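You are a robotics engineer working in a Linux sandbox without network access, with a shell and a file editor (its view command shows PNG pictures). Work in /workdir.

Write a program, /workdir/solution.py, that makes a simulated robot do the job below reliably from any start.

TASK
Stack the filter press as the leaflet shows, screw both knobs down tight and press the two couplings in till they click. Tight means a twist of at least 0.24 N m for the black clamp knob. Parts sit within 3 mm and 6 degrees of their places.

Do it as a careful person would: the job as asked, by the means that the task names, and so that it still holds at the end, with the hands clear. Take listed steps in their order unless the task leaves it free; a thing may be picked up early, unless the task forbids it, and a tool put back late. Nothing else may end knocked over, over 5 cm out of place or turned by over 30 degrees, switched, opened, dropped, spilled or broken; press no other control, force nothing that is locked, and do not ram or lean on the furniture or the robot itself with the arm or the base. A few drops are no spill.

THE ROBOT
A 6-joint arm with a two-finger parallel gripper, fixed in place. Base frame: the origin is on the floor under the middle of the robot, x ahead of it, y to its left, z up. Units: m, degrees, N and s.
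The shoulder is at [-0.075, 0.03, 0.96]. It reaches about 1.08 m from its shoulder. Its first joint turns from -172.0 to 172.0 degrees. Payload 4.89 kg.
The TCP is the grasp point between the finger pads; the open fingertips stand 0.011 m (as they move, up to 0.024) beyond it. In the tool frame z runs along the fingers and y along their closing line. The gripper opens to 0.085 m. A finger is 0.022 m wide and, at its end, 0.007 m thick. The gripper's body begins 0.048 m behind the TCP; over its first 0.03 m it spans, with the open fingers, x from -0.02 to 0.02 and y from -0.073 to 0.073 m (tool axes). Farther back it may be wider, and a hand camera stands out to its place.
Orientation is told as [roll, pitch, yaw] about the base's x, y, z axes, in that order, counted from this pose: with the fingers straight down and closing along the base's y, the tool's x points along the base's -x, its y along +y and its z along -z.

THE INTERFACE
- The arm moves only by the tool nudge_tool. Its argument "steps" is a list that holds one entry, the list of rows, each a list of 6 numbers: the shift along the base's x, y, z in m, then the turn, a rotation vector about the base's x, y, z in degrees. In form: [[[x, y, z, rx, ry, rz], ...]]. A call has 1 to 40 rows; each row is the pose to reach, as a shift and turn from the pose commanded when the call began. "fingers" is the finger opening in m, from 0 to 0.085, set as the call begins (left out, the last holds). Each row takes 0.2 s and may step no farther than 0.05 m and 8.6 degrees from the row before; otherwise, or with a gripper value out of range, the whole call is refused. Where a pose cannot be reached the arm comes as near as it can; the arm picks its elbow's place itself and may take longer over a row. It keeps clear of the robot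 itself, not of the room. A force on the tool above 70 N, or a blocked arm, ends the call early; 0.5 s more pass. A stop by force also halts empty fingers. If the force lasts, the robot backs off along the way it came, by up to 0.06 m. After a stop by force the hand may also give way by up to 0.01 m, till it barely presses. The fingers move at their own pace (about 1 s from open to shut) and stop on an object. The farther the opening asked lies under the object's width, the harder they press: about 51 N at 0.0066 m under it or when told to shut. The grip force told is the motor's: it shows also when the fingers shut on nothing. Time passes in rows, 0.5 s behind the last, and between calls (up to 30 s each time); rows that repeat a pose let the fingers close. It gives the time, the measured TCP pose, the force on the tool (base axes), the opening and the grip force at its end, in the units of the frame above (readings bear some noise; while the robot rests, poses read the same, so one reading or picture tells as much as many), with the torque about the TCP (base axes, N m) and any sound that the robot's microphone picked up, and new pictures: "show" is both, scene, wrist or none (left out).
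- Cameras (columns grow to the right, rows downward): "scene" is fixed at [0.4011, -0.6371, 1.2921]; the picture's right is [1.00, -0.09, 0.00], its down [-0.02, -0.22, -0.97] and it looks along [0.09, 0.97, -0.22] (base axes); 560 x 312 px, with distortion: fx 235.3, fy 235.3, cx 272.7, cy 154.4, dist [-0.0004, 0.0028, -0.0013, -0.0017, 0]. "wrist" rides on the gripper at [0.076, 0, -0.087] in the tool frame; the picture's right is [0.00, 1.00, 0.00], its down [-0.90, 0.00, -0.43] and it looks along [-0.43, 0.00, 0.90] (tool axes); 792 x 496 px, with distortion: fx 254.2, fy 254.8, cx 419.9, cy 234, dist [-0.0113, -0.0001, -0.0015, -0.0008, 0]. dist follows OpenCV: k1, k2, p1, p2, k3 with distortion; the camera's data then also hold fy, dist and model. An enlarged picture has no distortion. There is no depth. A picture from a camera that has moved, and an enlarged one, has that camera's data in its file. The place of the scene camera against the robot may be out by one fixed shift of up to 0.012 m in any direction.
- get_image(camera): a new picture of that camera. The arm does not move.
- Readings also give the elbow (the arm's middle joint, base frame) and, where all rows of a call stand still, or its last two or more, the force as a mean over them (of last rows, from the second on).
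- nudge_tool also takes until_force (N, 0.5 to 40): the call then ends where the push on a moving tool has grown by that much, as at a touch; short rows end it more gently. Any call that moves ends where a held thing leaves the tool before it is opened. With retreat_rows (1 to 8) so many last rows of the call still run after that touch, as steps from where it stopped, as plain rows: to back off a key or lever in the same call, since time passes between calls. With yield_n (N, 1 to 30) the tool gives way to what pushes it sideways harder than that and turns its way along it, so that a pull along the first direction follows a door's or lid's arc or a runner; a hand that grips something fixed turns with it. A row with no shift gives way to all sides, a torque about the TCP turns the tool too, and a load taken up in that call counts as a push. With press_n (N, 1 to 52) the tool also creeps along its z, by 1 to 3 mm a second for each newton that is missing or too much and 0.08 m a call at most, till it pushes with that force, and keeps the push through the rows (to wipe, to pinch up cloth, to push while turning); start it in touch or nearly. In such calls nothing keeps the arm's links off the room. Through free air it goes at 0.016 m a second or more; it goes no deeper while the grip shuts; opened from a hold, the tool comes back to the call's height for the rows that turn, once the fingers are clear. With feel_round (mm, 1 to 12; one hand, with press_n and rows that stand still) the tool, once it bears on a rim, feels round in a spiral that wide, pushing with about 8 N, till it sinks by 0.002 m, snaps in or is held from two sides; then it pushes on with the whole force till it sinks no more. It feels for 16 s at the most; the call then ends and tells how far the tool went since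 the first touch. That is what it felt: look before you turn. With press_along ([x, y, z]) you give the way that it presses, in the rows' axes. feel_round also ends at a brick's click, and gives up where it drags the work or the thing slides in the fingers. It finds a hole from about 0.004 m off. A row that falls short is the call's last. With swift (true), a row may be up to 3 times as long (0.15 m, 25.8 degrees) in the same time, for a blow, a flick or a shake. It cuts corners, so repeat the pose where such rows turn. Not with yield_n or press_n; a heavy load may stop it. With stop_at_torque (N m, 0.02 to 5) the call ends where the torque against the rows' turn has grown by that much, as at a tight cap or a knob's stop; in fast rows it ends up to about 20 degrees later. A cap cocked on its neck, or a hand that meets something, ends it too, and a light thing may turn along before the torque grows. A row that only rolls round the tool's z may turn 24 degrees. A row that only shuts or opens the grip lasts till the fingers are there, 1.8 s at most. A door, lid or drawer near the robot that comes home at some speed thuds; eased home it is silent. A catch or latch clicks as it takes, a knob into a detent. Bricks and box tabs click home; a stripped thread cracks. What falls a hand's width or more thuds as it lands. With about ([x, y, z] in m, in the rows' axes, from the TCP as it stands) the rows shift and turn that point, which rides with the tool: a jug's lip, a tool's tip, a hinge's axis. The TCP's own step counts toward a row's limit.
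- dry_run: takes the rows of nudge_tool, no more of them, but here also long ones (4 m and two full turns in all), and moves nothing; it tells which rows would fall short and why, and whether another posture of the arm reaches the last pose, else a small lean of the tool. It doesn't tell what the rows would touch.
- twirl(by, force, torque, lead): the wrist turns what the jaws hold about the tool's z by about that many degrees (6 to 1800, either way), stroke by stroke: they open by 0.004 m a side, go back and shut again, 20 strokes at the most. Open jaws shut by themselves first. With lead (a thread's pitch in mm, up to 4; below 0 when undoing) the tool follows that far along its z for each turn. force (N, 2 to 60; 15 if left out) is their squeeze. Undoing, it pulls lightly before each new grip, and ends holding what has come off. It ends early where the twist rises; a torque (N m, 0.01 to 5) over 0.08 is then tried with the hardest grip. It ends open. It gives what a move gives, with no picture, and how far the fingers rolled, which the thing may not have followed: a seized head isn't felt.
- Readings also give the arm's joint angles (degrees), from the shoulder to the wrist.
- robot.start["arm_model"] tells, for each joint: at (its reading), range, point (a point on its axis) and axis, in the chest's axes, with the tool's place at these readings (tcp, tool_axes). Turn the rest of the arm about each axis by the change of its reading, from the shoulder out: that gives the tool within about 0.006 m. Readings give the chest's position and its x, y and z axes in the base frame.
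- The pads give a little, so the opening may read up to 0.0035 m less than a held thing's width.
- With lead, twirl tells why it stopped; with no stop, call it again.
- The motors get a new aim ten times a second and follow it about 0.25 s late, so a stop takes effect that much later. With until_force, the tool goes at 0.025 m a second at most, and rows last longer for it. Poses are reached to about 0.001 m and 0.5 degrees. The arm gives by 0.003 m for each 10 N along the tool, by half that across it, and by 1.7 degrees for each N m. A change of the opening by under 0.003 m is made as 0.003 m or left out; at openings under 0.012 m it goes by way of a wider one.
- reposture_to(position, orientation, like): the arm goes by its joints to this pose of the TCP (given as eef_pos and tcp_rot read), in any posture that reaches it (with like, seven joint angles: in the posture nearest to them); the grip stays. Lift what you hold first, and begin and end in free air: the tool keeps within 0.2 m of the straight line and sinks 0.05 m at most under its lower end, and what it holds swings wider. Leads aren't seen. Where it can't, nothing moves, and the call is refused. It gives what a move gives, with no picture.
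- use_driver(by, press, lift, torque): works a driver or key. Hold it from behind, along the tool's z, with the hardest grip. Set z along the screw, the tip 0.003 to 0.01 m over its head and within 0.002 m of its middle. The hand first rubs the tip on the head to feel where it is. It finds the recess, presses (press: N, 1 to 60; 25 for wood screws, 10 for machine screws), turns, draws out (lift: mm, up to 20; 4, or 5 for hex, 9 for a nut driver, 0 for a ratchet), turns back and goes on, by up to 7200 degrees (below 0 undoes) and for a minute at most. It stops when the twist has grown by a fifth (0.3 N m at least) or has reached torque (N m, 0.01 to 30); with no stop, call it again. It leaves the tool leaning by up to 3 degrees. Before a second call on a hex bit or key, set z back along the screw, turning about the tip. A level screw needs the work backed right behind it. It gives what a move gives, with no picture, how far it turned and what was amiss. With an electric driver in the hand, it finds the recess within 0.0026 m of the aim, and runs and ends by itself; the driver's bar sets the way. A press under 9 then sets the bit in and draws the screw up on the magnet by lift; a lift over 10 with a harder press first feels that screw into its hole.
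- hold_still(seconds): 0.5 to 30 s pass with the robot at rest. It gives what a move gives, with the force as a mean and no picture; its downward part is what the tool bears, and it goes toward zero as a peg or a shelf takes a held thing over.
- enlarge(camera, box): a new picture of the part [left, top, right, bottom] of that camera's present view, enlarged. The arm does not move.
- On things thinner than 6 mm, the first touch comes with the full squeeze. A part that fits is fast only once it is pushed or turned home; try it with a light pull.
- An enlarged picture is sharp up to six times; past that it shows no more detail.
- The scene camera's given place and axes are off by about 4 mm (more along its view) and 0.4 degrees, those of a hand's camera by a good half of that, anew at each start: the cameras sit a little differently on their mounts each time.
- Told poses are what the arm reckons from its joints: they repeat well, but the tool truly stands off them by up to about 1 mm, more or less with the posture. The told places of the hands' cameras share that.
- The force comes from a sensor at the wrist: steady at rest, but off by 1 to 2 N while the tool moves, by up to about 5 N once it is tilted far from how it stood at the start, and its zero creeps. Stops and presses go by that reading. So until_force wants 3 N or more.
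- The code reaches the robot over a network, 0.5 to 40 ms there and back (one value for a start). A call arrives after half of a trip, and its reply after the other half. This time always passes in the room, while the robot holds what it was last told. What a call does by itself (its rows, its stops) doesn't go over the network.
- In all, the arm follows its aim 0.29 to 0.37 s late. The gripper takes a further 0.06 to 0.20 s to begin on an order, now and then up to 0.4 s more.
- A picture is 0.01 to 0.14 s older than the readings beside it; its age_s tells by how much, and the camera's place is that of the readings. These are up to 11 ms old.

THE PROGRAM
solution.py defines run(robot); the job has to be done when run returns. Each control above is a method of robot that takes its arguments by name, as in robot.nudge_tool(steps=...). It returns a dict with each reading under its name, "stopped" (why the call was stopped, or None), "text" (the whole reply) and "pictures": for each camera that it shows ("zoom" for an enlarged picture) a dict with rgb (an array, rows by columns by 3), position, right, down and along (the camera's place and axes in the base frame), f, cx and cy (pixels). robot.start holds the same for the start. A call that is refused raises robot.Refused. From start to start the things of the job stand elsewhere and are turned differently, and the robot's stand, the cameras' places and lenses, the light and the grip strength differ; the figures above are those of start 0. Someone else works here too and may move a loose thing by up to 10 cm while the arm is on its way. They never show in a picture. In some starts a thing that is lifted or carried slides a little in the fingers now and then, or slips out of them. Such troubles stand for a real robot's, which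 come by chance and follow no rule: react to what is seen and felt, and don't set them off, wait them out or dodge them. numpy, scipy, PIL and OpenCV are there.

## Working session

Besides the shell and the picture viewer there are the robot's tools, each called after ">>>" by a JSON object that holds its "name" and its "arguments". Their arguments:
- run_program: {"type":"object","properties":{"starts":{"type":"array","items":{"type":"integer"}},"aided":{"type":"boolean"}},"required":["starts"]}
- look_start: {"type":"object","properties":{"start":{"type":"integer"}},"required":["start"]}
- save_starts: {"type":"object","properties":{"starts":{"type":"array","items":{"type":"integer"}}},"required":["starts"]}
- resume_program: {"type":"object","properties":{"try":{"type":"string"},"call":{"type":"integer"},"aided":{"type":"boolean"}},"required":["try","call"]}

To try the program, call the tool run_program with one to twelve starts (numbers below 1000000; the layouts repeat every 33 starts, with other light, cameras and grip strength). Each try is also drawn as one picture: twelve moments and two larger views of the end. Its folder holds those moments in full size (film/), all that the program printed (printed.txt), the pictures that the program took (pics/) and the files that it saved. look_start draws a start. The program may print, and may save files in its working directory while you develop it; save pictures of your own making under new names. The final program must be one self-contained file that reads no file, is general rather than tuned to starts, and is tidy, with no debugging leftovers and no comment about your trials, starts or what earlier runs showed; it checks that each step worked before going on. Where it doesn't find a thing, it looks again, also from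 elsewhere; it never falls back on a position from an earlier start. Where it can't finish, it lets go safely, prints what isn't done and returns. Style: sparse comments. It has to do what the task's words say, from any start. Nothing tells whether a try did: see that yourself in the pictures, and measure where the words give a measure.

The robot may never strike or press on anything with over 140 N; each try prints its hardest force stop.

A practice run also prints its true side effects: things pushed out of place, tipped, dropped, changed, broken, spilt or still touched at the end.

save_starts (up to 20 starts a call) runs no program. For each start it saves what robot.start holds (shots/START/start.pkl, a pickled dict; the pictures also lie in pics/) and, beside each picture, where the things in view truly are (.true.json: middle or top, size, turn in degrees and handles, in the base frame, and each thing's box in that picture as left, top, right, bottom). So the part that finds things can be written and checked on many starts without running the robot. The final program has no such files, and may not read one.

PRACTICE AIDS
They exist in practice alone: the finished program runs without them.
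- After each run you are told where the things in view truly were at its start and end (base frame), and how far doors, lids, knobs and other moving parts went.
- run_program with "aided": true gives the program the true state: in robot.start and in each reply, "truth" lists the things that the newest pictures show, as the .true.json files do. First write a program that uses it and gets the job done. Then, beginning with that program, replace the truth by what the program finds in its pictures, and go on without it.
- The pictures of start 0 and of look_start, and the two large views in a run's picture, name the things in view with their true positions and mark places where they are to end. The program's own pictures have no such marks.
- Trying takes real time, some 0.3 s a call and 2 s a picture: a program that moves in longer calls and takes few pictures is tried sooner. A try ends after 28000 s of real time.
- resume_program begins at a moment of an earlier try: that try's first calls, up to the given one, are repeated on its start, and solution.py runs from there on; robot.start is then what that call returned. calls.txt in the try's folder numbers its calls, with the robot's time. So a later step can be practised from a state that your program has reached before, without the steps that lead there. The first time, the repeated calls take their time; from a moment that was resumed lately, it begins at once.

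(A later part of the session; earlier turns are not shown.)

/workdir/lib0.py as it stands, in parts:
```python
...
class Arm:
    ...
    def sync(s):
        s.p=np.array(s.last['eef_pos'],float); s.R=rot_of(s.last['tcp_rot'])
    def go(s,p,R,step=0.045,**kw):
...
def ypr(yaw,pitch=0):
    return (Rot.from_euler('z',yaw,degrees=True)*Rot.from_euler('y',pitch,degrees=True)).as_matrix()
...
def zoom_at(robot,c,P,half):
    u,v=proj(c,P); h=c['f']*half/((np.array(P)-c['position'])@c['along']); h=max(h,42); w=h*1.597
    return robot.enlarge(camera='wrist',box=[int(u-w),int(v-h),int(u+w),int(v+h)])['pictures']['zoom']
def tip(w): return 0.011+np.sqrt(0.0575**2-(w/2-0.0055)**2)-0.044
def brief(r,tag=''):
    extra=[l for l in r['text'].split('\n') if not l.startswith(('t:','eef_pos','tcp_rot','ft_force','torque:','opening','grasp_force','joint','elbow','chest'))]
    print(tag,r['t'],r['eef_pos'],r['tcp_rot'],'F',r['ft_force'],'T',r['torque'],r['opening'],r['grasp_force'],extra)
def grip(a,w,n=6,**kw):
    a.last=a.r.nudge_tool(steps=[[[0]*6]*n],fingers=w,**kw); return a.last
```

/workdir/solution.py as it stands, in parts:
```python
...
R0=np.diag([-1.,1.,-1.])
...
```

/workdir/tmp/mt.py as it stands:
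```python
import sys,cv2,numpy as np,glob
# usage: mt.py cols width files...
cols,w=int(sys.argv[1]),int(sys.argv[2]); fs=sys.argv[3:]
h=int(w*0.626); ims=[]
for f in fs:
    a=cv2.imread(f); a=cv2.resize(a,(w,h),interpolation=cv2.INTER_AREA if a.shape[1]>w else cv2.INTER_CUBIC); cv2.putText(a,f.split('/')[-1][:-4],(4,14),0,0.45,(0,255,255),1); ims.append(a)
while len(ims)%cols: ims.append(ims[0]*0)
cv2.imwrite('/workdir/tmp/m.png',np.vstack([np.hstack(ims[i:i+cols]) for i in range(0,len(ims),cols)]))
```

>>> {"name": "run_program", "arguments": {"starts": [2]}}

```text
start 2: the program ran to its end; ended at 650 s after 157 calls; force stops 0; side effects: none; picture: runs/009_start2/film.png
truly, at the start (base frame, m): blue drain plate middle [0.491, -0.125, 0.745], turned 109.0 degrees; white filter pad middle [0.699, -0.336, 0.756], turned -94.0 degrees; yellow spacer frame middle [0.455, 0.151, 0.745], turned -5.0 degrees; blue drain plate middle [0.479, 0.006, 0.745], turned 176.0 degrees; black filter pad middle [0.789, -0.342, 0.756], turned -94.0 degrees; yellow spacer frame middle [0.667, 0.165, 0.745], turned -95.0 degrees; blue drain plate middle [0.793, 0.009, 0.745], turned -118.0 degrees; brown filter pad middle [0.61, -0.33, 0.756], turned -94.0 degrees; yellow spacer frame middle [0.854, 0.149, 0.745], turned 176.0 degrees; steel head plate middle [0.603, -0.491, 0.747], turned 99.0 degrees; white sleeve middle [0.529, -0.262, 0.751], turned 174.0 degrees; white sleeve middle [0.668, -0.474, 0.751], turned -35.0 degrees; black clamp knob middle [0.839, -0.207, 0.75], turned -168.0 degrees; black clamp knob middle [0.721, -0.48, 0.75], turned 21.0 degrees; red inlet coupling middle [0.486, -0.22, 0.748], turned -73.0 degrees; green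 outlet coupling middle [0.698, 0.054, 0.748], turned 32.0 degrees
truly, at the end (base frame, m): blue drain plate middle [0.723, -0.16, 0.781], turned 90.0 degrees; white filter pad middle [0.723, -0.16, 0.788], turned -90.0 degrees; yellow spacer frame middle [0.723, -0.16, 0.795], turned 90.0 degrees; blue drain plate middle [0.723, -0.159, 0.805], turned -90.0 degrees; black filter pad middle [0.723, -0.16, 0.812], turned -90.0 degrees; yellow spacer frame middle [0.723, -0.159, 0.819], turned -90.0 degrees; blue drain plate middle [0.723, -0.16, 0.829], turned -90.0 degrees; brown filter pad middle [0.723, -0.16, 0.836], turned -90.0 degrees; yellow spacer frame middle [0.724, -0.16, 0.843], turned -90.0 degrees; steel head plate middle [0.723, -0.16, 0.855], turned 90.0 degrees; white sleeve middle [0.724, -0.115, 0.873], turned 174.0 degrees; white sleeve middle [0.723, -0.205, 0.873], turned -38.0 degrees; black clamp knob middle [0.723, -0.115, 0.894], turned 154.0 degrees; black clamp knob middle [0.723, -0.205, 0.894], turned -26.0 degrees; red inlet coupling middle [0.486, -0.22, 0.748], turned -73.0 degrees; green outlet coupling middle [0.698, 0.054, 0.748], turned 32.0 degrees
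0] F [-0.9, 0.1, 0.4] T [-0.01, -0.13, 0.01] 0.0175 28.7 ['mean force: [-0.9, 0.15, 0.3]']
in 251.5 [0.7233, -0.2049, 0.8933] [0.0, -0.1, 0.0] F [0.0, 0.2, 2.9] T [0.0, 0.04, 0.02] 0.0175 28.0 []
knob 259.8 [0.8395, -0.2069, 0.7709] [0.0, -0.1, 0.0] F [-0.5, -0.1, 0.5] T [0.05, -0.09, 0.01] 0.0352 45.0 ['mean force: [-0.63, -0.22, 0.45]']
in 265.9 [0.7236, -0.1146, 0.922] [0.2, -0.2, 0.0] F [-0.7, -0.2, 0.1] T [0.05, -0.14, -0.01] 0.0352 44.5 ["stopped in row 2: the force on the tool changed by as much as was asked; the commanded pose now lies on the row's line, as far along as the tool got"]
twirl 336.6 [0.7223, -0.1147, 0.9183] [-0.3, 0.0, -169.7] F [-0.5, -0.5, -0.1] T [0.06, -0.07, -0.02] 0.052 0.0 ['mean force: [-0.46, -0.51, 0.01]', 'fingers rolled: 1070.0', 'strokes: 7']
twirl 405.1 [0.7225, -0.1145, 0.9159] [0.1, 0.2, -169.3] F [-0.6, -0.8, -0.1] T [0.12, -0.09, -0.01] 0.0516 0.0 ['mean force: [-0.67, -0.57, -0.1]', 'fingers rolled: 900.0', 'strokes: 6']
twirl 443.5 [0.7228, -0.1144, 0.9158] [0.1, -0.3, 3.0] F [-0.4, -0.4, -0.4] T [0.06, -0.07, -0.02] 0.052 0.1 ['mean force: [-0.36, -0.54, -0.18]', 'fingers rolled: 228.0', 'strokes: 4', 'stopped: the twist at the wrist rose to the torque asked for']
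knob 452.0 [0.7212, -0.48, 0.7716] [-0.1, 0.2, 0.2] F [-0.6, -0.6, 0.5] T [0.08, -0.11, 0.01] 0.0356 47.0 ['mean force: [-0.65, -0.54, 0.37]']
in 458.7 [0.7233, -0.2045, 0.9228] [0.0, 0.3, 0.2] F [0.5, -0.8, 1.3] T [0.11, -0.03, 0.01] 0.0352 46.6 ["stopped in row 1: the force on the tool changed by as much as was asked; the commanded pose now lies on the row's line, as far along as the tool got"]
twirl 528.2 [0.7227, -0.2046, 0.9203] [-0.3, -0.3, -179.7] F [-1.0, 0.0, 0.2] T [0.0, -0.16, -0.02] 0.0524 0.0 ['mean force: [-1.05, -0.25, 0.07]', 'fingers rolled: 1080.0', 'strokes: 7']
twirl 596.4 [0.723, -0.2047, 0.9181] [0.0, -0.3, -179.1] F [-0.7, -0.9, 0.3] T [0.11, -0.12, -0.02] 0.0532 0.0 ['mean force: [-0.56, -0.77, 0.1]', 'fingers rolled: 900.0', 'strokes: 6']
twirl 633.4 [0.7229, -0.2046, 0.9181] [-0.4, 0.1, -38.5] F [-0.4, -1.4, 0.1] T [0.2, -0.08, -0.01] 0.0528 0.0 ['mean force: [-0.38, -1.19, 0.15]', 'fingers rolled: 199.0', 'strokes: 4', 'stopped: the twist at the wrist rose to the torque asked for']
twirl 646.7 [0.7228, -0.2046, 0.9181] [-0.3, 0.0, -40.1] F [-0.1, -0.6, -0.4] T [0.08, -0.01, 0.01] 0.0516 0.2 ['mean force: [-0.1, -0.48, -0.13]', 'fingers rolled: 0.0', 'strokes: 2', 'stopped: the twist at the wrist rose to the torque asked for']
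```

```bash
cd /workdir; cat lib0.py > solution.py; cat >> solution.py <<'E'
def run(robot):
    a=Arm(robot); PX,PY=0.7232,-0.160; Z=0.74; s=np.sqrt(.5); up=np.array([0,0,1.])
    def d(y): return np.array([np.cos(np.radians(y)),np.sin(np.radians(y)),0])
    def coupling(c,barb,hole,name):
        stem=np.array(c)-0.023*d(barb); stem[2]=Z+0.0085
        ta,tb=0.0172+tip(0.017)*s,0.0008+tip(0.017)*s
        p=stem+ta*d(barb)+tb*up; R=ypr(barb,45)
        a.go([p[0],p[1],0.97],ypr(barb/2)); a.go(p+[0,0,0.1],R,fingers=0.035)
        a.go(p+[0,0,0.01],R); brief(a.go(p,R,until_force=6,show='wrist'),'down'); brief(grip(a,0,1,show='wrist'),'grip')
        a.go([p[0],p[1],0.95],R); a.go([0.55,PY,0.97],ypr(barb/2)); R=ypr(0,-45)
        q=np.array(hole)+ta*up-tb*d(0)
        a.go([0.55,PY,q[2]+0.03],R); r=a.go(q+[0,0,0.005],R,show='both'); brief(r,'over')
        robot.enlarge(camera='wrist',box=[320,170,520,295])
        brief(a.go(q-[0,0,0.012],R,step=0.003,until_force=5),'in'); print('depth',q[2]-a.p[2])
        brief(grip(a,0.03,1,show='wrist'),'open')
        a.go(a.p+[-0.04,0,0.04],R,show='wrist')
        yaw=90 if name=='red' else 0
        a.go([a.p[0],a.p[1],0.97],ypr(yaw),fingers=0)
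        top=np.array(hole)+[0,0,0.034+tip(0)]
        a.go(top+[0,0,0.04],a.R)
        brief(a.go(top-[0,0,0.004],a.R,until_force=4),'touch'); print('above seat',a.p[2]-top[2])
        for i in range(12):
            r=a.go(a.p-[0,0,0.002],a.R); brief(r,'push')
            if 'click' in r['text'] or r['ft_force'][2]>52: break
        a.go(top+[0,0,0.06],a.R,show='both')
    coupling([0.486,-0.22,0],-163,[PX,PY,0.862],'red')
    z=Z+0.0015+tip(0.017); c=np.array([0.698,0.054,z])-0.002*d(-58)
    a.go([a.p[0],a.p[1],0.97],a.R);a.go([c[0],c[1],0.97],ypr(-58),fingers=0.035); a.go(c,a.R); grip(a,0,1); a.go(c+[0,0,0.03],a.R)
    a.go([0.55,0.05,z+0.03],ypr(-100));a.go([0.55,0.05,z+0.03],ypr(-150)); a.go([0.55,0.05,z],a.R,until_force=4); grip(a,0.035,1); a.go([0.55,0.05,0.9],a.R,show='wrist')
    coupling(np.array([0.55,0.05,0])+0.002*d(-150),-150,[PX-0.06,PY,0.772],'green')
E
```

```text
(no output)
```

>>> {"name": "resume_program", "arguments": {"try": "009_start2", "call": 157}}

```text
start 2: the program ran to its end; ended at 763 s after 68 calls; force stops 0; side effects: none; picture: runs/010_start2/film.png
truly, at the start (base frame, m): blue drain plate middle [0.491, -0.125, 0.745], turned 109.0 degrees; white filter pad middle [0.699, -0.336, 0.756], turned -94.0 degrees; yellow spacer frame middle [0.455, 0.151, 0.745], turned -5.0 degrees; blue drain plate middle [0.479, 0.006, 0.745], turned 176.0 degrees; black filter pad middle [0.789, -0.342, 0.756], turned -94.0 degrees; yellow spacer frame middle [0.667, 0.165, 0.745], turned -95.0 degrees; blue drain plate middle [0.793, 0.009, 0.745], turned -118.0 degrees; brown filter pad middle [0.61, -0.33, 0.756], turned -94.0 degrees; yellow spacer frame middle [0.854, 0.149, 0.745], turned 176.0 degrees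; steel head plate middle [0.603, -0.491, 0.747], turned 99.0 degrees; white sleeve middle [0.529, -0.262, 0.751], turned 174.0 degrees; white sleeve middle [0.668, -0.474, 0.751], turned -35.0 degrees; black clamp knob middle [0.839, -0.207, 0.75], turned -168.0 degrees; black clamp knob middle [0.721, -0.48, 0.75], turned 21.0 degrees; red inlet coupling middle [0.486, -0.22, 0.748], turned -73.0 degrees; green outlet coupling middle [0.698, 0.054, 0.748], turned 32.0 degrees
truly, at the end (base frame, m): blue drain plate middle [0.723, -0.16, 0.781], turned 90.0 degrees; white filter pad middle [0.723, -0.16, 0.788], turned -90.0 degrees; yellow spacer frame middle [0.723, -0.16, 0.795], turned 90.0 degrees; blue drain plate middle [0.723, -0.159, 0.805], turned -90.0 degrees; black filter pad middle [0.723, -0.16, 0.812], turned -90.0 degrees; yellow spacer frame middle [0.723, -0.159, 0.819], turned -90.0 degrees; blue drain plate middle [0.723, -0.16, 0.829], turned -90.0 degrees; brown filter pad middle [0.723, -0.16, 0.836], turned -90.0 degrees; yellow spacer frame middle [0.724, -0.16, 0.843], turned -90.0 degrees; steel head plate middle [0.723, -0.16, 0.855], turned 90.0 degrees; white sleeve middle [0.723, -0.205, 0.873], turned -38.0 degrees; black clamp knob middle [0.723, -0.115, 0.894], turned 154.0 degrees; black clamp knob middle [0.723, -0.205, 0.894], turned -26.0 degrees; red inlet coupling middle [0.723, -0.16, 0.878], turned 165.0 degrees; green outlet coupling middle [0.663, -0.16, 0.786], turned 165.0 degrees; filter press base middle [0.71, -0.16, 0.817], turned -90.0 degrees
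.21, 0.04, -0.01] 0.0 36.6 []
push 696.1 [0.7254, -0.1604, 0.9227] [-0.4, 0.9, 89.9] F [-2.1, 0.4, 36.0] T [0.14, 0.08, 0.01] 0.0 36.6 []
down 726.4 [0.5379, 0.0435, 0.7661] [0.0, 45.0, -149.9] F [-0.1, -0.7, 3.6] T [-0.15, 0.25, 0.07] 0.0348 0.1 []
grip 728.1 [0.5378, 0.0435, 0.7662] [0.0, 45.0, -150.0] F [0.0, -0.6, 3.8] T [-0.13, 0.26, 0.1] 0.0164 46.8 ['mean force: [-0.04, -0.65, 3.82]']
over 738.0 [0.6446, -0.1603, 0.8114] [0.0, -45.1, -0.4] F [-0.3, -0.7, 2.8] T [0.03, 0.2, 0.11] 0.0164 46.9 []
in 739.6 [0.6444, -0.1593, 0.8043] [0.1, -45.1, -0.4] F [0.5, -0.2, 3.1] T [0.04, 0.17, 0.1] 0.0164 47.0 ["stopped in row 5: the force on the tool changed by as much as was asked; the commanded pose now lies on the row's line, as far along as the tool got"]
depth 0.0021687396364857836
open 740.7 [0.6448, -0.1603, 0.8044] [0.1, -45.1, -0.4] F [0.1, -0.7, 3.1] T [0.02, 0.24, 0.1] 0.03 0.0 ['mean force: [0.07, -0.67, 3.04]']
touch 748.0 [0.6634, -0.1607, 0.8391] [0.0, 0.0, 0.2] F [0.6, 0.0, 1.2] T [0.0, 0.07, 0.0] 0.0 35.7 ["stopped in row 1: the force on the tool changed by as much as was asked; the commanded pose now lies on the row's line, as far along as the tool got"]
above seat 0.008863647914983175
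push 749.1 [0.6636, -0.1608, 0.8392] [-0.1, 0.0, 0.2] F [0.3, 0.3, 4.5] T [0.0, 0.07, 0.0] 0.0 35.5 []
push 750.2 [0.6642, -0.161, 0.8383] [-0.1, -0.1, 0.2] F [-0.4, 0.0, 7.3] T [0.07, -0.01, 0.0] 0.0 35.3 []
push 751.4 [0.6639, -0.1607, 0.8374] [-0.1, -0.1, 0.2] F [-0.7, -0.2, 10.3] T [0.15, 0.0, -0.01] 0.0 35.6 []
push 752.5 [0.6642, -0.1608, 0.8352] [-0.1, -0.1, 0.2] F [-0.7, 0.3, 8.7] T [0.04, -0.06, 0.0] 0.0 35.8 []
push 753.6 [0.6647, -0.1611, 0.8351] [-0.1, -0.2, 0.2] F [-0.3, 0.7, 12.3] T [0.01, 0.06, 0.0] 0.0 36.0 []
push 754.7 [0.6647, -0.1609, 0.8348] [-0.1, -0.3, 0.2] F [-0.2, 0.9, 16.3] T [0.04, 0.09, 0.01] 0.0 36.9 []
push 755.9 [0.6652, -0.1611, 0.834] [-0.1, -0.3, 0.2] F [-0.5, 1.2, 20.1] T [0.03, 0.1, -0.01] 0.0 36.8 []
push 757.0 [0.6654, -0.1611, 0.8338] [-0.1, -0.3, 0.2] F [-1.2, 1.4, 23.2] T [0.06, 0.15, 0.01] 0.0 36.8 []
push 758.1 [0.6649, -0.1617, 0.8334] [-0.1, -0.4, 0.2] F [-0.7, 1.4, 27.0] T [0.07, 0.2, 0.02] 0.0 36.8 []
push 759.2 [0.6652, -0.1619, 0.8334] [-0.1, -0.3, 0.2] F [-2.0, 1.7, 30.2] T [0.11, 0.25, 0.0] 0.0 36.8 []
push 760.4 [0.6654, -0.1618, 0.833] [-0.1, -0.4, 0.2] F [-1.7, 2.7, 33.9] T [0.05, 0.24, 0.04] 0.0 36.9 []
push 761.5 [0.6657, -0.1616, 0.833] [-0.1, -0.4, 0.3] F [-2.5, 2.8, 38.5] T [0.16, 0.26, 0.04] 0.0 37.2 []
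```

```bash
cd /workdir; cut -c1-170 runs/010_start2/printed.txt | head -22; cd runs/010_start2/pics; ls *.png | tr '\n' ' '
```

```text
down 659.1 [0.4749, -0.2227, 0.7664] [0.1, 44.9, -162.8] F [0.1, -0.5, 3.5] T [-0.09, 0.26, 0.09] 0.0348 0.1 []
grip 660.7 [0.4749, -0.2226, 0.7663] [0.1, 44.8, -162.8] F [0.1, -0.6, 3.1] T [-0.08, 0.22, 0.08] 0.0164 47.0 ['mean force: [0.16, -0.58, 3.3]']
over 671.0 [0.7047, -0.1595, 0.9008] [-0.1, -45.1, 0.2] F [-0.7, -1.6, 2.9] T [0.09, 0.16, 0.2] 0.0164 47.5 []
in 672.8 [0.7049, -0.16, 0.8928] [-0.2, -45.5, 0.3] F [-0.3, -0.9, 4.6] T [0.03, 0.15, 0.13] 0.0164 46.5 ["stopped in row 6: the force on the tool changed by as much as w
depth 0.0036687396364857294
open 674.1 [0.7048, -0.1599, 0.8926] [-0.4, -45.1, 0.5] F [0.6, -1.2, 2.7] T [0.08, 0.24, 0.14] 0.03 0.0 ['mean force: [0.33, -1.14, 3.12]']
touch 682.6 [0.7237, -0.1596, 0.9291] [0.1, 0.7, 89.9] F [-0.2, -0.7, 0.6] T [0.11, -0.05, 0.01] 0.0 37.1 ["stopped in row 1: the force on the tool changed by as much as 
above seat 0.008863647914983286
push 683.7 [0.7238, -0.1596, 0.929] [0.1, 0.7, 89.9] F [-0.3, -0.6, 3.7] T [0.14, -0.04, 0.0] 0.0 36.6 []
push 684.9 [0.7242, -0.1597, 0.9282] [0.0, 0.7, 89.9] F [-0.6, -0.3, 7.0] T [0.14, -0.02, 0.01] 0.0 37.2 []
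push 686.0 [0.7238, -0.1601, 0.9277] [0.0, 0.7, 89.9] F [-0.7, 0.1, 9.1] T [0.07, -0.06, 0.02] 0.0 36.9 []
push 687.1 [0.7245, -0.1598, 0.927] [-0.1, 0.8, 89.9] F [-0.8, -0.5, 12.6] T [0.16, -0.01, 0.0] 0.0 37.2 []
push 688.2 [0.7245, -0.1602, 0.9264] [-0.2, 0.8, 89.9] F [-0.6, -0.1, 15.3] T [0.15, -0.02, 0.0] 0.0 37.1 []
push 689.3 [0.724, -0.1596, 0.9242] [-0.1, 0.8, 89.9] F [-0.8, -0.7, 15.5] T [0.14, 0.0, 0.0] 0.0 36.9 []
push 690.5 [0.7243, -0.16, 0.9239] [-0.2, 0.8, 89.9] F [-0.5, -0.4, 18.4] T [0.2, -0.02, -0.01] 0.0 36.6 []
push 691.6 [0.7242, -0.1598, 0.9237] [-0.3, 0.8, 89.9] F [-0.4, -0.5, 21.8] T [0.2, 0.0, 0.0] 0.0 36.8 []
push 692.7 [0.7242, -0.1598, 0.9237] [-0.4, 0.9, 89.9] F [-1.0, -0.2, 25.4] T [0.18, -0.05, -0.01] 0.0 37.0 []
push 693.8 [0.7246, -0.1599, 0.9233] [-0.4, 0.9, 89.9] F [-0.8, -0.2, 29.3] T [0.17, 0.04, 0.0] 0.0 36.5 []
push 695.0 [0.725, -0.1602, 0.9229] [-0.4, 0.9, 89.9] F [-1.1, -0.5, 31.7] T [0.21, 0.04, -0.01] 0.0 36.6 []
push 696.1 [0.7254, -0.1604, 0.9227] [-0.4, 0.9, 89.9] F [-2.1, 0.4, 36.0] T [0.14, 0.08, 0.01] 0.0 36.6 []
down 726.4 [0.5379, 0.0435, 0.7661] [0.0, 45.0, -149.9] F [-0.1, -0.7, 3.6] T [-0.15, 0.25, 0.07] 0.0348 0.1 []
grip 728.1 [0.5378, 0.0435, 0.7662] [0.0, 45.0, -150.0] F [0.0, -0.6, 3.8] T [-0.13, 0.26, 0.1] 0.0164 46.8 ['mean force: [-0.04, -0.65, 3.82]']
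197_scene.png 197_wrist.png 201_wrist.png 202_wrist.png 206_scene.png 206_wrist.png 207_zoom.png 209_wrist.png 210_wrist.png 226_scene.png 226_wrist.png 236_wrist.png 240_wrist.png 241_wrist.png 246_scene.png 246_wrist.png 247_zoom.png 249_wrist.png 250_wrist.png 266_scene.png 266_wrist.png 
```

```bash
cd /workdir/runs/010_start2/pics; python3 ../../../tmp/mt.py 3 560 202_wrist.png 206_wrist.png 207_zoom.png 210_wrist.png 246_wrist.png 250_wrist.png
```

```text
(no output)
```

View /workdir/tmp/m.png

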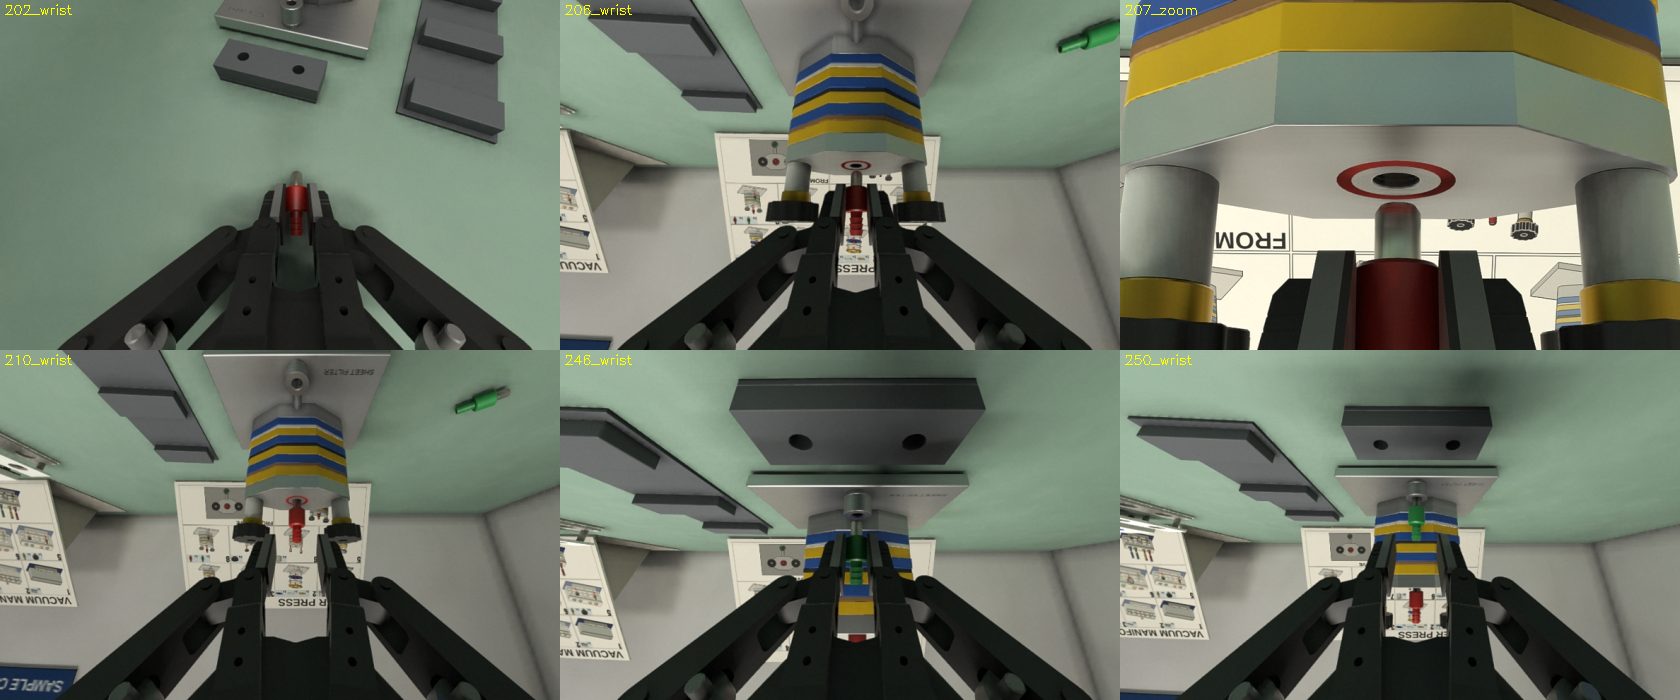

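```bash
cd /workdir; cat lib0.py > solution.py; cat >> solution.py <<'E'
def run(robot):
    a=Arm(robot); PX,PY=0.7232,-0.160
    for name,hole,yaw in (('red',[PX,PY,0.862],90),('green',[PX-0.06,PY,0.772],0)):
        a.go([a.p[0],a.p[1],0.97],a.R)
        a.go([0.62,PY,0.97],ypr(0)); r=a.go([hole[0]-0.07,PY,hole[2]+0.06],ypr(0,-45),fingers=0.08,show='wrist')
        zoom_at(robot,r['pictures']['wrist'],np.array(hole)+[0,0,0.015],0.03)
        a.go([0.62,PY,0.97],ypr(0),fingers=0); a.go([hole[0],PY,0.97],ypr(yaw))
        top=np.array(hole)+[0,0,0.034+tip(0)]
        a.go(top+[0,0,0.02],a.R)
        brief(a.go(top-[0,0,0.004],a.R,until_force=4),'touch'); print('above seat',a.p[2]-top[2])
        for f in (20,35,45,52):
            a.last=r=robot.nudge_tool(steps=[[[0]*6]*8],press_n=f); brief(r,f'press{f}')
            if 'click' in r['text']: break
        a.sync(); brief(a.go(top+[0,0,0.02],a.R),'up')
        brief(a.go(top-[0,0,0.004],a.R,until_force=4),'touch'); print('above seat',a.p[2]-top[2])
        a.go([a.p[0],a.p[1],0.97],a.R)
        a.go([0.62,PY,0.97],ypr(0)); r=a.go([hole[0]-0.07,PY,hole[2]+0.06],ypr(0,-45),fingers=0.08,show='wrist')
        zoom_at(robot,r['pictures']['wrist'],np.array(hole)+[0,0,0.015],0.03)
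E
tail -2 runs/010_start2/calls.txt
```

```text
224 761.5 s nudge_tool
225 762.8 s nudge_tool
```

>>> {"name": "resume_program", "arguments": {"try": "010_start2", "call": 225}}

```text
start 2: the program ran to its end; ended at 822 s after 36 calls; force stops 1, the hardest at 70 N; side effects: none; picture: runs/011_start2/film.png
truly, at the start (base frame, m): blue drain plate middle [0.491, -0.125, 0.745], turned 109.0 degrees; white filter pad middle [0.699, -0.336, 0.756], turned -94.0 degrees; yellow spacer frame middle [0.455, 0.151, 0.745], turned -5.0 degrees; blue drain plate middle [0.479, 0.006, 0.745], turned 176.0 degrees; black filter pad middle [0.789, -0.342, 0.756], turned -94.0 degrees; yellow spacer frame middle [0.667, 0.165, 0.745], turned -95.0 degrees; blue drain plate middle [0.793, 0.009, 0.745], turned -118.0 degrees; brown filter pad middle [0.61, -0.33, 0.756], turned -94.0 degrees; yellow spacer frame middle [0.854, 0.149, 0.745], turned 176.0 degrees; steel head plate middle [0.603, -0.491, 0.747], turned 99.0 degrees; white sleeve middle [0.529, -0.262, 0.751], turned 174.0 degrees; white sleeve middle [0.668, -0.474, 0.751], turned -35.0 degrees; black clamp knob middle [0.839, -0.207, 0.75], turned -168.0 degrees; black clamp knob middle [0.721, -0.48, 0.75], turned 21.0 degrees; red inlet coupling middle [0.486, -0.22, 0.748], turned -73.0 degrees; green outlet coupling middle [0.698, 0.054, 0.748], turned 32.0 degrees
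truly, at the end (base frame, m): blue drain plate middle [0.723, -0.16, 0.781], turned 90.0 degrees; white filter pad middle [0.723, -0.16, 0.788], turned -90.0 degrees; yellow spacer frame middle [0.723, -0.16, 0.795], turned 90.0 degrees; blue drain plate middle [0.723, -0.159, 0.805], turned -90.0 degrees; black filter pad middle [0.724, -0.16, 0.812], turned -90.0 degrees; yellow spacer frame middle [0.723, -0.159, 0.819], turned -90.0 degrees; blue drain plate middle [0.723, -0.16, 0.829], turned -90.0 degrees; brown filter pad middle [0.723, -0.16, 0.836], turned -90.0 degrees; yellow spacer frame middle [0.724, -0.16, 0.843], turned -90.0 degrees; steel head plate middle [0.723, -0.16, 0.855], turned 90.0 degrees; white sleeve middle [0.724, -0.115, 0.873], turned 174.0 degrees; white sleeve middle [0.723, -0.205, 0.873], turned -38.0 degrees; black clamp knob middle [0.723, -0.115, 0.894], turned 154.0 degrees; black clamp knob middle [0.723, -0.205, 0.894], turned -26.0 degrees; red inlet coupling middle [0.723, -0.16, 0.873], turned 165.0 degrees; green outlet coupling middle [0.663, -0.16, 0.783], turned 165.0 degrees
] F [-2.4, -0.2, 4.9] T [0.06, 0.14, -0.02] 0.0 38.1 ['mean force: [-2.06, 0.93, 39.33]', 'heard: snap', 'stops so far: 1, the hardest at 70 N', 'stopped in row 4: the force on the tool passed its limit at 70 N (the readings are from after the stop); the commanded pose is now the measured one']
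press52 783.9 [0.7255, -0.1604, 0.9186] [-0.6, 0.4, 90.3] F [-8.4, 3.6, 51.6] T [0.19, 0.33, -0.02] 0.0 37.3 ['mean force: [-6.86, 3.09, 39.46]', 'stops so far: 1, the hardest at 70 N']
up 785.0 [0.7238, -0.1598, 0.9188] [-0.4, 0.2, 90.4] F [0.9, 0.7, 9.3] T [0.09, 0.01, 0.0] 0.0 37.3 ['stops so far: 1, the hardest at 70 N']
touch 786.1 [0.7237, -0.1598, 0.9188] [-0.4, 0.2, 90.4] F [0.2, -0.5, 1.2] T [0.06, -0.02, -0.02] 0.0 37.4 ['stops so far: 1, the hardest at 70 N', "stopped in row 1: the force on the tool changed by as much as was asked; the commanded pose now lies on the row's line, as far along as the tool got"]
above seat -0.001436352085016801
touch 805.2 [0.6626, -0.1605, 0.8296] [0.4, -0.1, -0.2] F [0.2, 0.0, 1.8] T [0.03, 0.02, 0.03] 0.0 38.0 ['stops so far: 1, the hardest at 70 N', "stopped in row 2: the force on the tool changed by as much as was asked; the commanded pose now lies on the row's line, as far along as the tool got"]
above seat -0.0006363520850167781
press20 807.5 [0.663, -0.1609, 0.8294] [0.3, -0.2, -0.2] F [-3.3, 1.8, 19.4] T [0.09, 0.12, 0.03] 0.0 36.9 ['mean force: [-2.91, 1.49, 17.44]', 'stops so far: 1, the hardest at 70 N']
press35 809.8 [0.663, -0.161, 0.8293] [0.2, -0.5, -0.2] F [-3.6, 1.8, 34.4] T [0.11, 0.15, 0.03] 0.0 37.0 ['mean force: [-3.79, 1.8, 32.68]', 'stops so far: 1, the hardest at 70 N']
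press45 812.1 [0.6632, -0.1612, 0.8292] [0.2, -0.6, -0.2] F [-5.7, 3.1, 45.1] T [0.14, 0.17, 0.03] 0.0 37.3 ['mean force: [-5.53, 2.92, 43.89]', 'stops so far: 1, the hardest at 70 N']
press52 814.5 [0.6635, -0.1614, 0.8292] [0.2, -0.7, -0.2] F [-7.3, 3.8, 52.0] T [0.18, 0.2, 0.04] 0.0 36.7 ['mean force: [-7.08, 3.75, 51.13]', 'stops so far: 1, the hardest at 70 N']
up 815.6 [0.6621, -0.1598, 0.8295] [0.2, -0.2, -0.3] F [-0.2, -2.1, 4.7] T [0.03, -0.01, -0.01] 0.0 37.2 ['stops so far: 1, the hardest at 70 N']
touch 816.6 [0.6622, -0.1599, 0.8295] [0.3, -0.1, -0.3] F [0.5, -1.3, 1.2] T [0.1, -0.01, 0.01] 0.0 37.8 ['stops so far: 1, the hardest at 70 N', "stopped in row 1: the force on the tool changed by as much as was asked; the commanded pose now lies on the row's line, as far along as the tool got"]
above seat -0.0007363520850167671
```

```bash
cd /workdir; cut -c1-260 runs/011_start2/printed.txt | head -5; grep -c heard runs/010_start2/printed.txt; tail -3 runs/010_start2/printed.txt | cut -c1-250; cd runs/011_start2/pics; python3 ../../../tmp/mt.py 4 420 $(ls *zoom.png)
```

```text
touch 775.7 [0.7234, -0.1596, 0.9239] [0.2, 0.0, 90.3] F [0.6, -0.3, 1.5] T [0.03, 0.0, 0.03] 0.0 38.3 ["stopped in row 2: the force on the tool changed by as much as was asked; the commanded pose now lies on the row's line, as far along as the tool got"]
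above seat 0.0036636479149833034
press20 778.0 [0.7242, -0.1597, 0.9238] [-0.1, 0.2, 90.3] F [-0.7, -0.3, 20.8] T [0.03, 0.1, 0.01] 0.0 36.5 ['mean force: [-0.31, -0.1, 17.22]']
press35 780.3 [0.7247, -0.1605, 0.9227] [-0.3, 0.3, 90.3] F [-0.7, 0.1, 34.6] T [0.07, 0.18, 0.02] 0.0 37.1 ['mean force: [-0.63, 0.1, 32.24]']
press45 781.6 [0.7242, -0.16, 0.9189] [0.0, 0.1, 90.3] F [-2.4, -0.2, 4.9] T [0.06, 0.14, -0.02] 0.0 38.1 ['mean force: [-2.06, 0.93, 39.33]', 'heard: snap', 'stops so far: 1, the hardest at 70 N', 'stopped in row 4: the force on the tool passed its limit at 7
0
push 759.2 [0.6652, -0.1619, 0.8334] [-0.1, -0.3, 0.2] F [-2.0, 1.7, 30.2] T [0.11, 0.25, 0.0] 0.0 36.8 []
push 760.4 [0.6654, -0.1618, 0.833] [-0.1, -0.4, 0.2] F [-1.7, 2.7, 33.9] T [0.05, 0.24, 0.04] 0.0 36.9 []
push 761.5 [0.6657, -0.1616, 0.833] [-0.1, -0.4, 0.3] F [-2.5, 2.8, 38.5] T [0.16, 0.26, 0.04] 0.0 37.2 []
```

View /workdir/tmp/m.png

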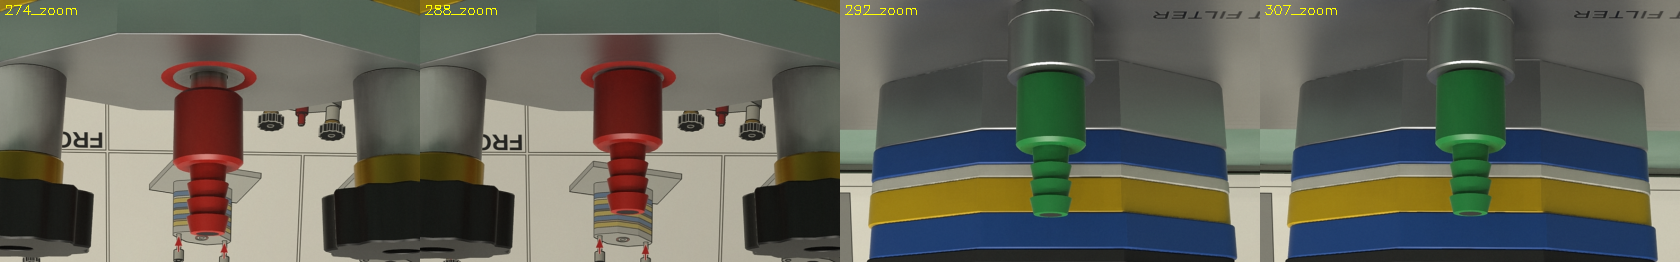

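```bash
cd /workdir
tail -1 runs/011_start2/calls.txt
cat lib0.py > solution.py; cat >> solution.py <<'E'
def run(robot):
    a=Arm(robot); PX,PY=0.7232,-0.160
    a.go([0.62,PY,0.98],ypr(0),fingers=0.056); a.go([PX,PY+0.045,0.98],a.R); a.go([PX,PY+0.045,0.916],a.R)
    for t in (0.3,0.45,0.6,0.8,1.0):
        a.last=r=robot.twirl(by=180,force=30,torque=t,lead=1.25); print(t,r['text'].split('chest axes')[1][55:].replace('\n','; '),r['eef_pos'])
        if 'crack' in r['text']: break
    a.sync(); a.go([PX,PY+0.045,0.98],a.R); a.go([PX,PY+0.14,0.98],ypr(0),fingers=0); a.go([PX,PY+0.12,0.768],ypr(0))
    brief(a.go([PX,PY+0.06,0.768],a.R,until_force=30),'push'); a.go([PX,PY+0.14,0.768],a.R); a.go([PX,PY+0.14,0.98],a.R)
    a.go([0.5,PY,0.98],a.R); a.go([0.54,PY,0.768],a.R); brief(a.go([0.60,PY,0.768],a.R,until_force=20),'block'); a.go([0.5,PY,0.8],a.R)
    a.go([0.6,PY,1.0],ypr(0,-20),show='wrist')
E
```

```text
261 821.6 s enlarge
```

>>> {"name": "resume_program", "arguments": {"try": "011_start2", "call": 261}}

```text
start 2: the program ran to its end; ended at 949 s after 19 calls; force stops 1, the hardest at 70 N; side effects: none; picture: runs/012_start2/film.png
truly, at the start (base frame, m): blue drain plate middle [0.491, -0.125, 0.745], turned 109.0 degrees; white filter pad middle [0.699, -0.336, 0.756], turned -94.0 degrees; yellow spacer frame middle [0.455, 0.151, 0.745], turned -5.0 degrees; blue drain plate middle [0.479, 0.006, 0.745], turned 176.0 degrees; black filter pad middle [0.789, -0.342, 0.756], turned -94.0 degrees; yellow spacer frame middle [0.667, 0.165, 0.745], turned -95.0 degrees; blue drain plate middle [0.793, 0.009, 0.745], turned -118.0 degrees; brown filter pad middle [0.61, -0.33, 0.756], turned -94.0 degrees; yellow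 spacer frame middle [0.854, 0.149, 0.745], turned 176.0 degrees; steel head plate middle [0.603, -0.491, 0.747], turned 99.0 degrees; white sleeve middle [0.529, -0.262, 0.751], turned 174.0 degrees; white sleeve middle [0.668, -0.474, 0.751], turned -35.0 degrees; black clamp knob middle [0.839, -0.207, 0.75], turned -168.0 degrees; black clamp knob middle [0.721, -0.48, 0.75], turned 21.0 degrees; red inlet coupling middle [0.486, -0.22, 0.748], turned -73.0 degrees; green outlet coupling middle [0.698, 0.054, 0.748], turned 32.0 degrees
truly, at the end (base frame, m): blue drain plate middle [0.721, -0.209, 0.781], turned 86.0 degrees; white filter pad middle [0.722, -0.208, 0.788], turned -94.0 degrees; yellow spacer frame middle [0.722, -0.209, 0.795], turned 86.0 degrees; blue drain plate middle [0.722, -0.208, 0.805], turned -95.0 degrees; black filter pad middle [0.722, -0.208, 0.812], turned -94.0 degrees; yellow spacer frame middle [0.722, -0.208, 0.819], turned -94.0 degrees; blue drain plate middle [0.722, -0.209, 0.829], turned -94.0 degrees; brown filter pad middle [0.722, -0.209, 0.836], turned -94.0 degrees; yellow spacer frame middle [0.722, -0.209, 0.843], turned -94.0 degrees; steel head plate middle [0.722, -0.209, 0.854], turned 86.0 degrees; white sleeve middle [0.725, -0.164, 0.872], turned 170.0 degrees; white sleeve middle [0.718, -0.253, 0.873], turned -42.0 degrees; black clamp knob middle [0.725, -0.163, 0.894], turned 62.0 degrees; black clamp knob middle [0.718, -0.253, 0.894], turned -30.0 degrees; red inlet coupling middle [0.722, -0.209, 0.872], turned 161.0 degrees; green outlet coupling middle [0.662, -0.204, 0.783], turned 161.0 degrees
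0.3 tops so far: 1, the hardest at 70 N; fingers rolled: 0.0; strokes: 2; stopped: the twist at the wrist rose to the torque asked for [0.7233, -0.1148, 0.9157]
0.45 tops so far: 1, the hardest at 70 N; fingers rolled: 17.0; strokes: 2; stopped: the twist at the wrist rose to the torque asked for [0.7234, -0.1149, 0.9156]
0.6 tops so far: 1, the hardest at 70 N; fingers rolled: 0.0; strokes: 2; stopped: the twist at the wrist rose to the torque asked for [0.7234, -0.115, 0.9155]
0.8 tops so far: 1, the hardest at 70 N; fingers rolled: 34.0; strokes: 2; stopped: the twist at the wrist rose to the torque asked for [0.7236, -0.1148, 0.9155]
1.0 tops so far: 1, the hardest at 70 N; fingers rolled: 180.0; strokes: 5 [0.7231, -0.1144, 0.9149]
push 934.8 [0.7242, -0.0932, 0.7671] [-1.6, 0.1, 0.7] F [3.3, 20.1, -2.8] T [-1.13, 0.18, 0.23] 0.0 28.7 ['stops so far: 1, the hardest at 70 N']
block 945.5 [0.5996, -0.1601, 0.7682] [0.1, -0.1, 0.1] F [-1.3, -0.4, 0.5] T [0.05, -0.07, -0.01] 0.0 28.7 ['stops so far: 1, the hardest at 70 N']
```

```bash
cd /workdir
cat > tmp/arm.py <<'E'
import numpy as np, cv2, pickle
from scipy.spatial.transform import Rotation
UP=np.array([0,0,1.]); DOWNWARD=np.diag([-1.,1.,-1.])
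def unit(v): return v/np.linalg.norm(v)
def turn(v): return cv2.Rodrigues(np.asarray(v,float))[0]
def heading(a): return np.array([np.cos(a),np.sin(a),0.])
def tool_axes(yaw,pitch=0.): return turn([0,0,yaw])@turn([0,pitch,0])@DOWNWARD
class Arm:
    def __init__(s,robot):
        s.robot=robot; s.last=robot.start; m=robot.start['arm_model']
        P,A=np.array(m['point']),np.array(m['axis'])
        s.hub=np.array(robot.start['chest position'])+P[0]
        s.upper=np.linalg.norm(np.cross(P[3]-P[1],A[1])); s.fore=np.linalg.norm(np.cross(P[4]-P[3],A[1]))
        s.side=(P[5]-P[0])@A[1]; s.wrist=abs((P[6]-P[5])@A[5]); s.hand=(m['tcp']-P[5])@A[6]
        s.sync()
    def pose(s): return np.array(s.last['eef_pos'],float),Rotation.from_euler('xyz',s.last['tcp_rot'],degrees=True).as_matrix()@DOWNWARD
    def sync(s): s.p,s.R=s.pose()
    def posture(s,p,z):
        w=p-s.hand*z-s.hub; a=np.arctan2(w[1],w[0])-np.arcsin(min(1,s.side/np.hypot(w[0],w[1])))
        n=heading(a+np.pi/2); u=unit(np.cross(z,n)); return w-s.wrist*u-s.side*n,u,n
    def roll(s,p,R):
        u=s.posture(p,R[:,2])[1]; return np.arctan2(u@R[:,1],-u@R[:,0])
    def line(s,p0,R0,p1,R1,step=0.045):
        r0,r1=s.roll(p0,R0),s.roll(p1,R1); n=max(1,int(np.ceil(np.linalg.norm(p1-p0)/step)))
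        while True:
            out=[]
            for t in np.arange(1,n+1)/n:
                p=p0+t*(p1-p0); z=unit((1-t)*R0[:,2]+t*R1[:,2]); x=turn(z*(r0+t*(r1-r0)))@-s.posture(p,z)[1]
                out.append((p,np.stack([x,np.cross(z,x),z],1)))
            Rs=[R0]+[R for _,R in out]
            worst=max(np.degrees(Rotation.from_matrix(b@a.T).magnitude()) for a,b in zip(Rs,Rs[1:]))
            if worst<8.2: return out
            n=int(np.ceil(n*worst/8))
    def move(s,*goals,step=0.045,**kw):
        poses=[]; p,R=s.p,s.R
        for q,Q in goals:
            q=np.array(q,float); poses+=s.line(p,R,q,Q,step); p,R=q,Q
        poses.append(poses[-1])
        while poses:
            rows=[]
            for p,R in poses[:40]:
                rv=Rotation.from_matrix(R@s.R.T).as_rotvec(degrees=True)
                if np.linalg.norm(rv)>165: break
                rows.append([*map(float,p-s.p),*map(float,rv)])
            end=poses[len(rows)-1]; poses=poses[len(rows):]
            s.last=s.robot.nudge_tool(steps=[rows],**{k:v for k,v in kw.items() if k!='show' or not poses})
            if s.last['stopped']: print(s.last['stopped']); s.sync(); break
            s.p,s.R=end
        return s.last
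E
cat > tmp/anchors.py <<'E'
import json,numpy as np,pickle
A={}
for s in range(33):
    T={}
    for c in('scene','wrist'):
        for t in json.load(open(f'shots/{s}/pics/000_{c}.true.json'))['things']: T[(t['name'],tuple(t['centre']))]=t
    w=[t for t in T.values() if 'white filter' in t['name']][0]
    A[s]=(w['centre'][:2],w['yaw']+90)
print(A)
E
cat tmp/arm.py > solution.py; cat >> solution.py <<'E'
def run(robot):
    a=Arm(robot); out={'start':robot.start}; D=np.radians
    def shot(name,p,R,**kw):
        r=a.move((p,R),show='wrist',**kw); out[name]=(r['pictures']['wrist'],r['truth'],r['eef_pos'],r['tcp_rot'],r['joint angles'])
        e=a.roll(*a.pose())*180/np.pi-r['joint angles'][6]
        if abs(e)>1: print('roll error',e)
    hub=a.hub*[1,1,0]
    a.move((np.r_[a.p[:2],1.2],a.R))
    shot('over',hub+0.5*heading(D(10))+1.27*UP,tool_axes(D(10),D(-8)))
    w=[t for t in robot.start['truth']+out['over'][1] if 'white filter' in t['name']][0]
    f=D(w['yaw']+90); c=np.r_[w['centre'][:2],0]+0.177*heading(f+np.pi/2)
    az=np.arctan2(c[1],c[0]-0.06); rc=np.linalg.norm(c-hub)
    for i,(da,r,pi) in enumerate([(-24,0.52,8),(0,0.52,8),(27,0.52,8),(25,0.76,-8),(0,0.76,-8),(-22,0.76,-8)]):
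        b=az+D(da); shot(f's{i}',hub+r*heading(b)+1.1*UP,tool_axes(b,D(pi)))
    shot('leaf',c+0.0*heading(f)+1.1*UP,tool_axes(f,D(-50)))
    out['leafz']=robot.enlarge(camera='wrist',box=[235,30,605,262])['pictures']['zoom']
    pickle.dump(out,open('survey.pkl','wb'))
E
```

```text
(no output)
```

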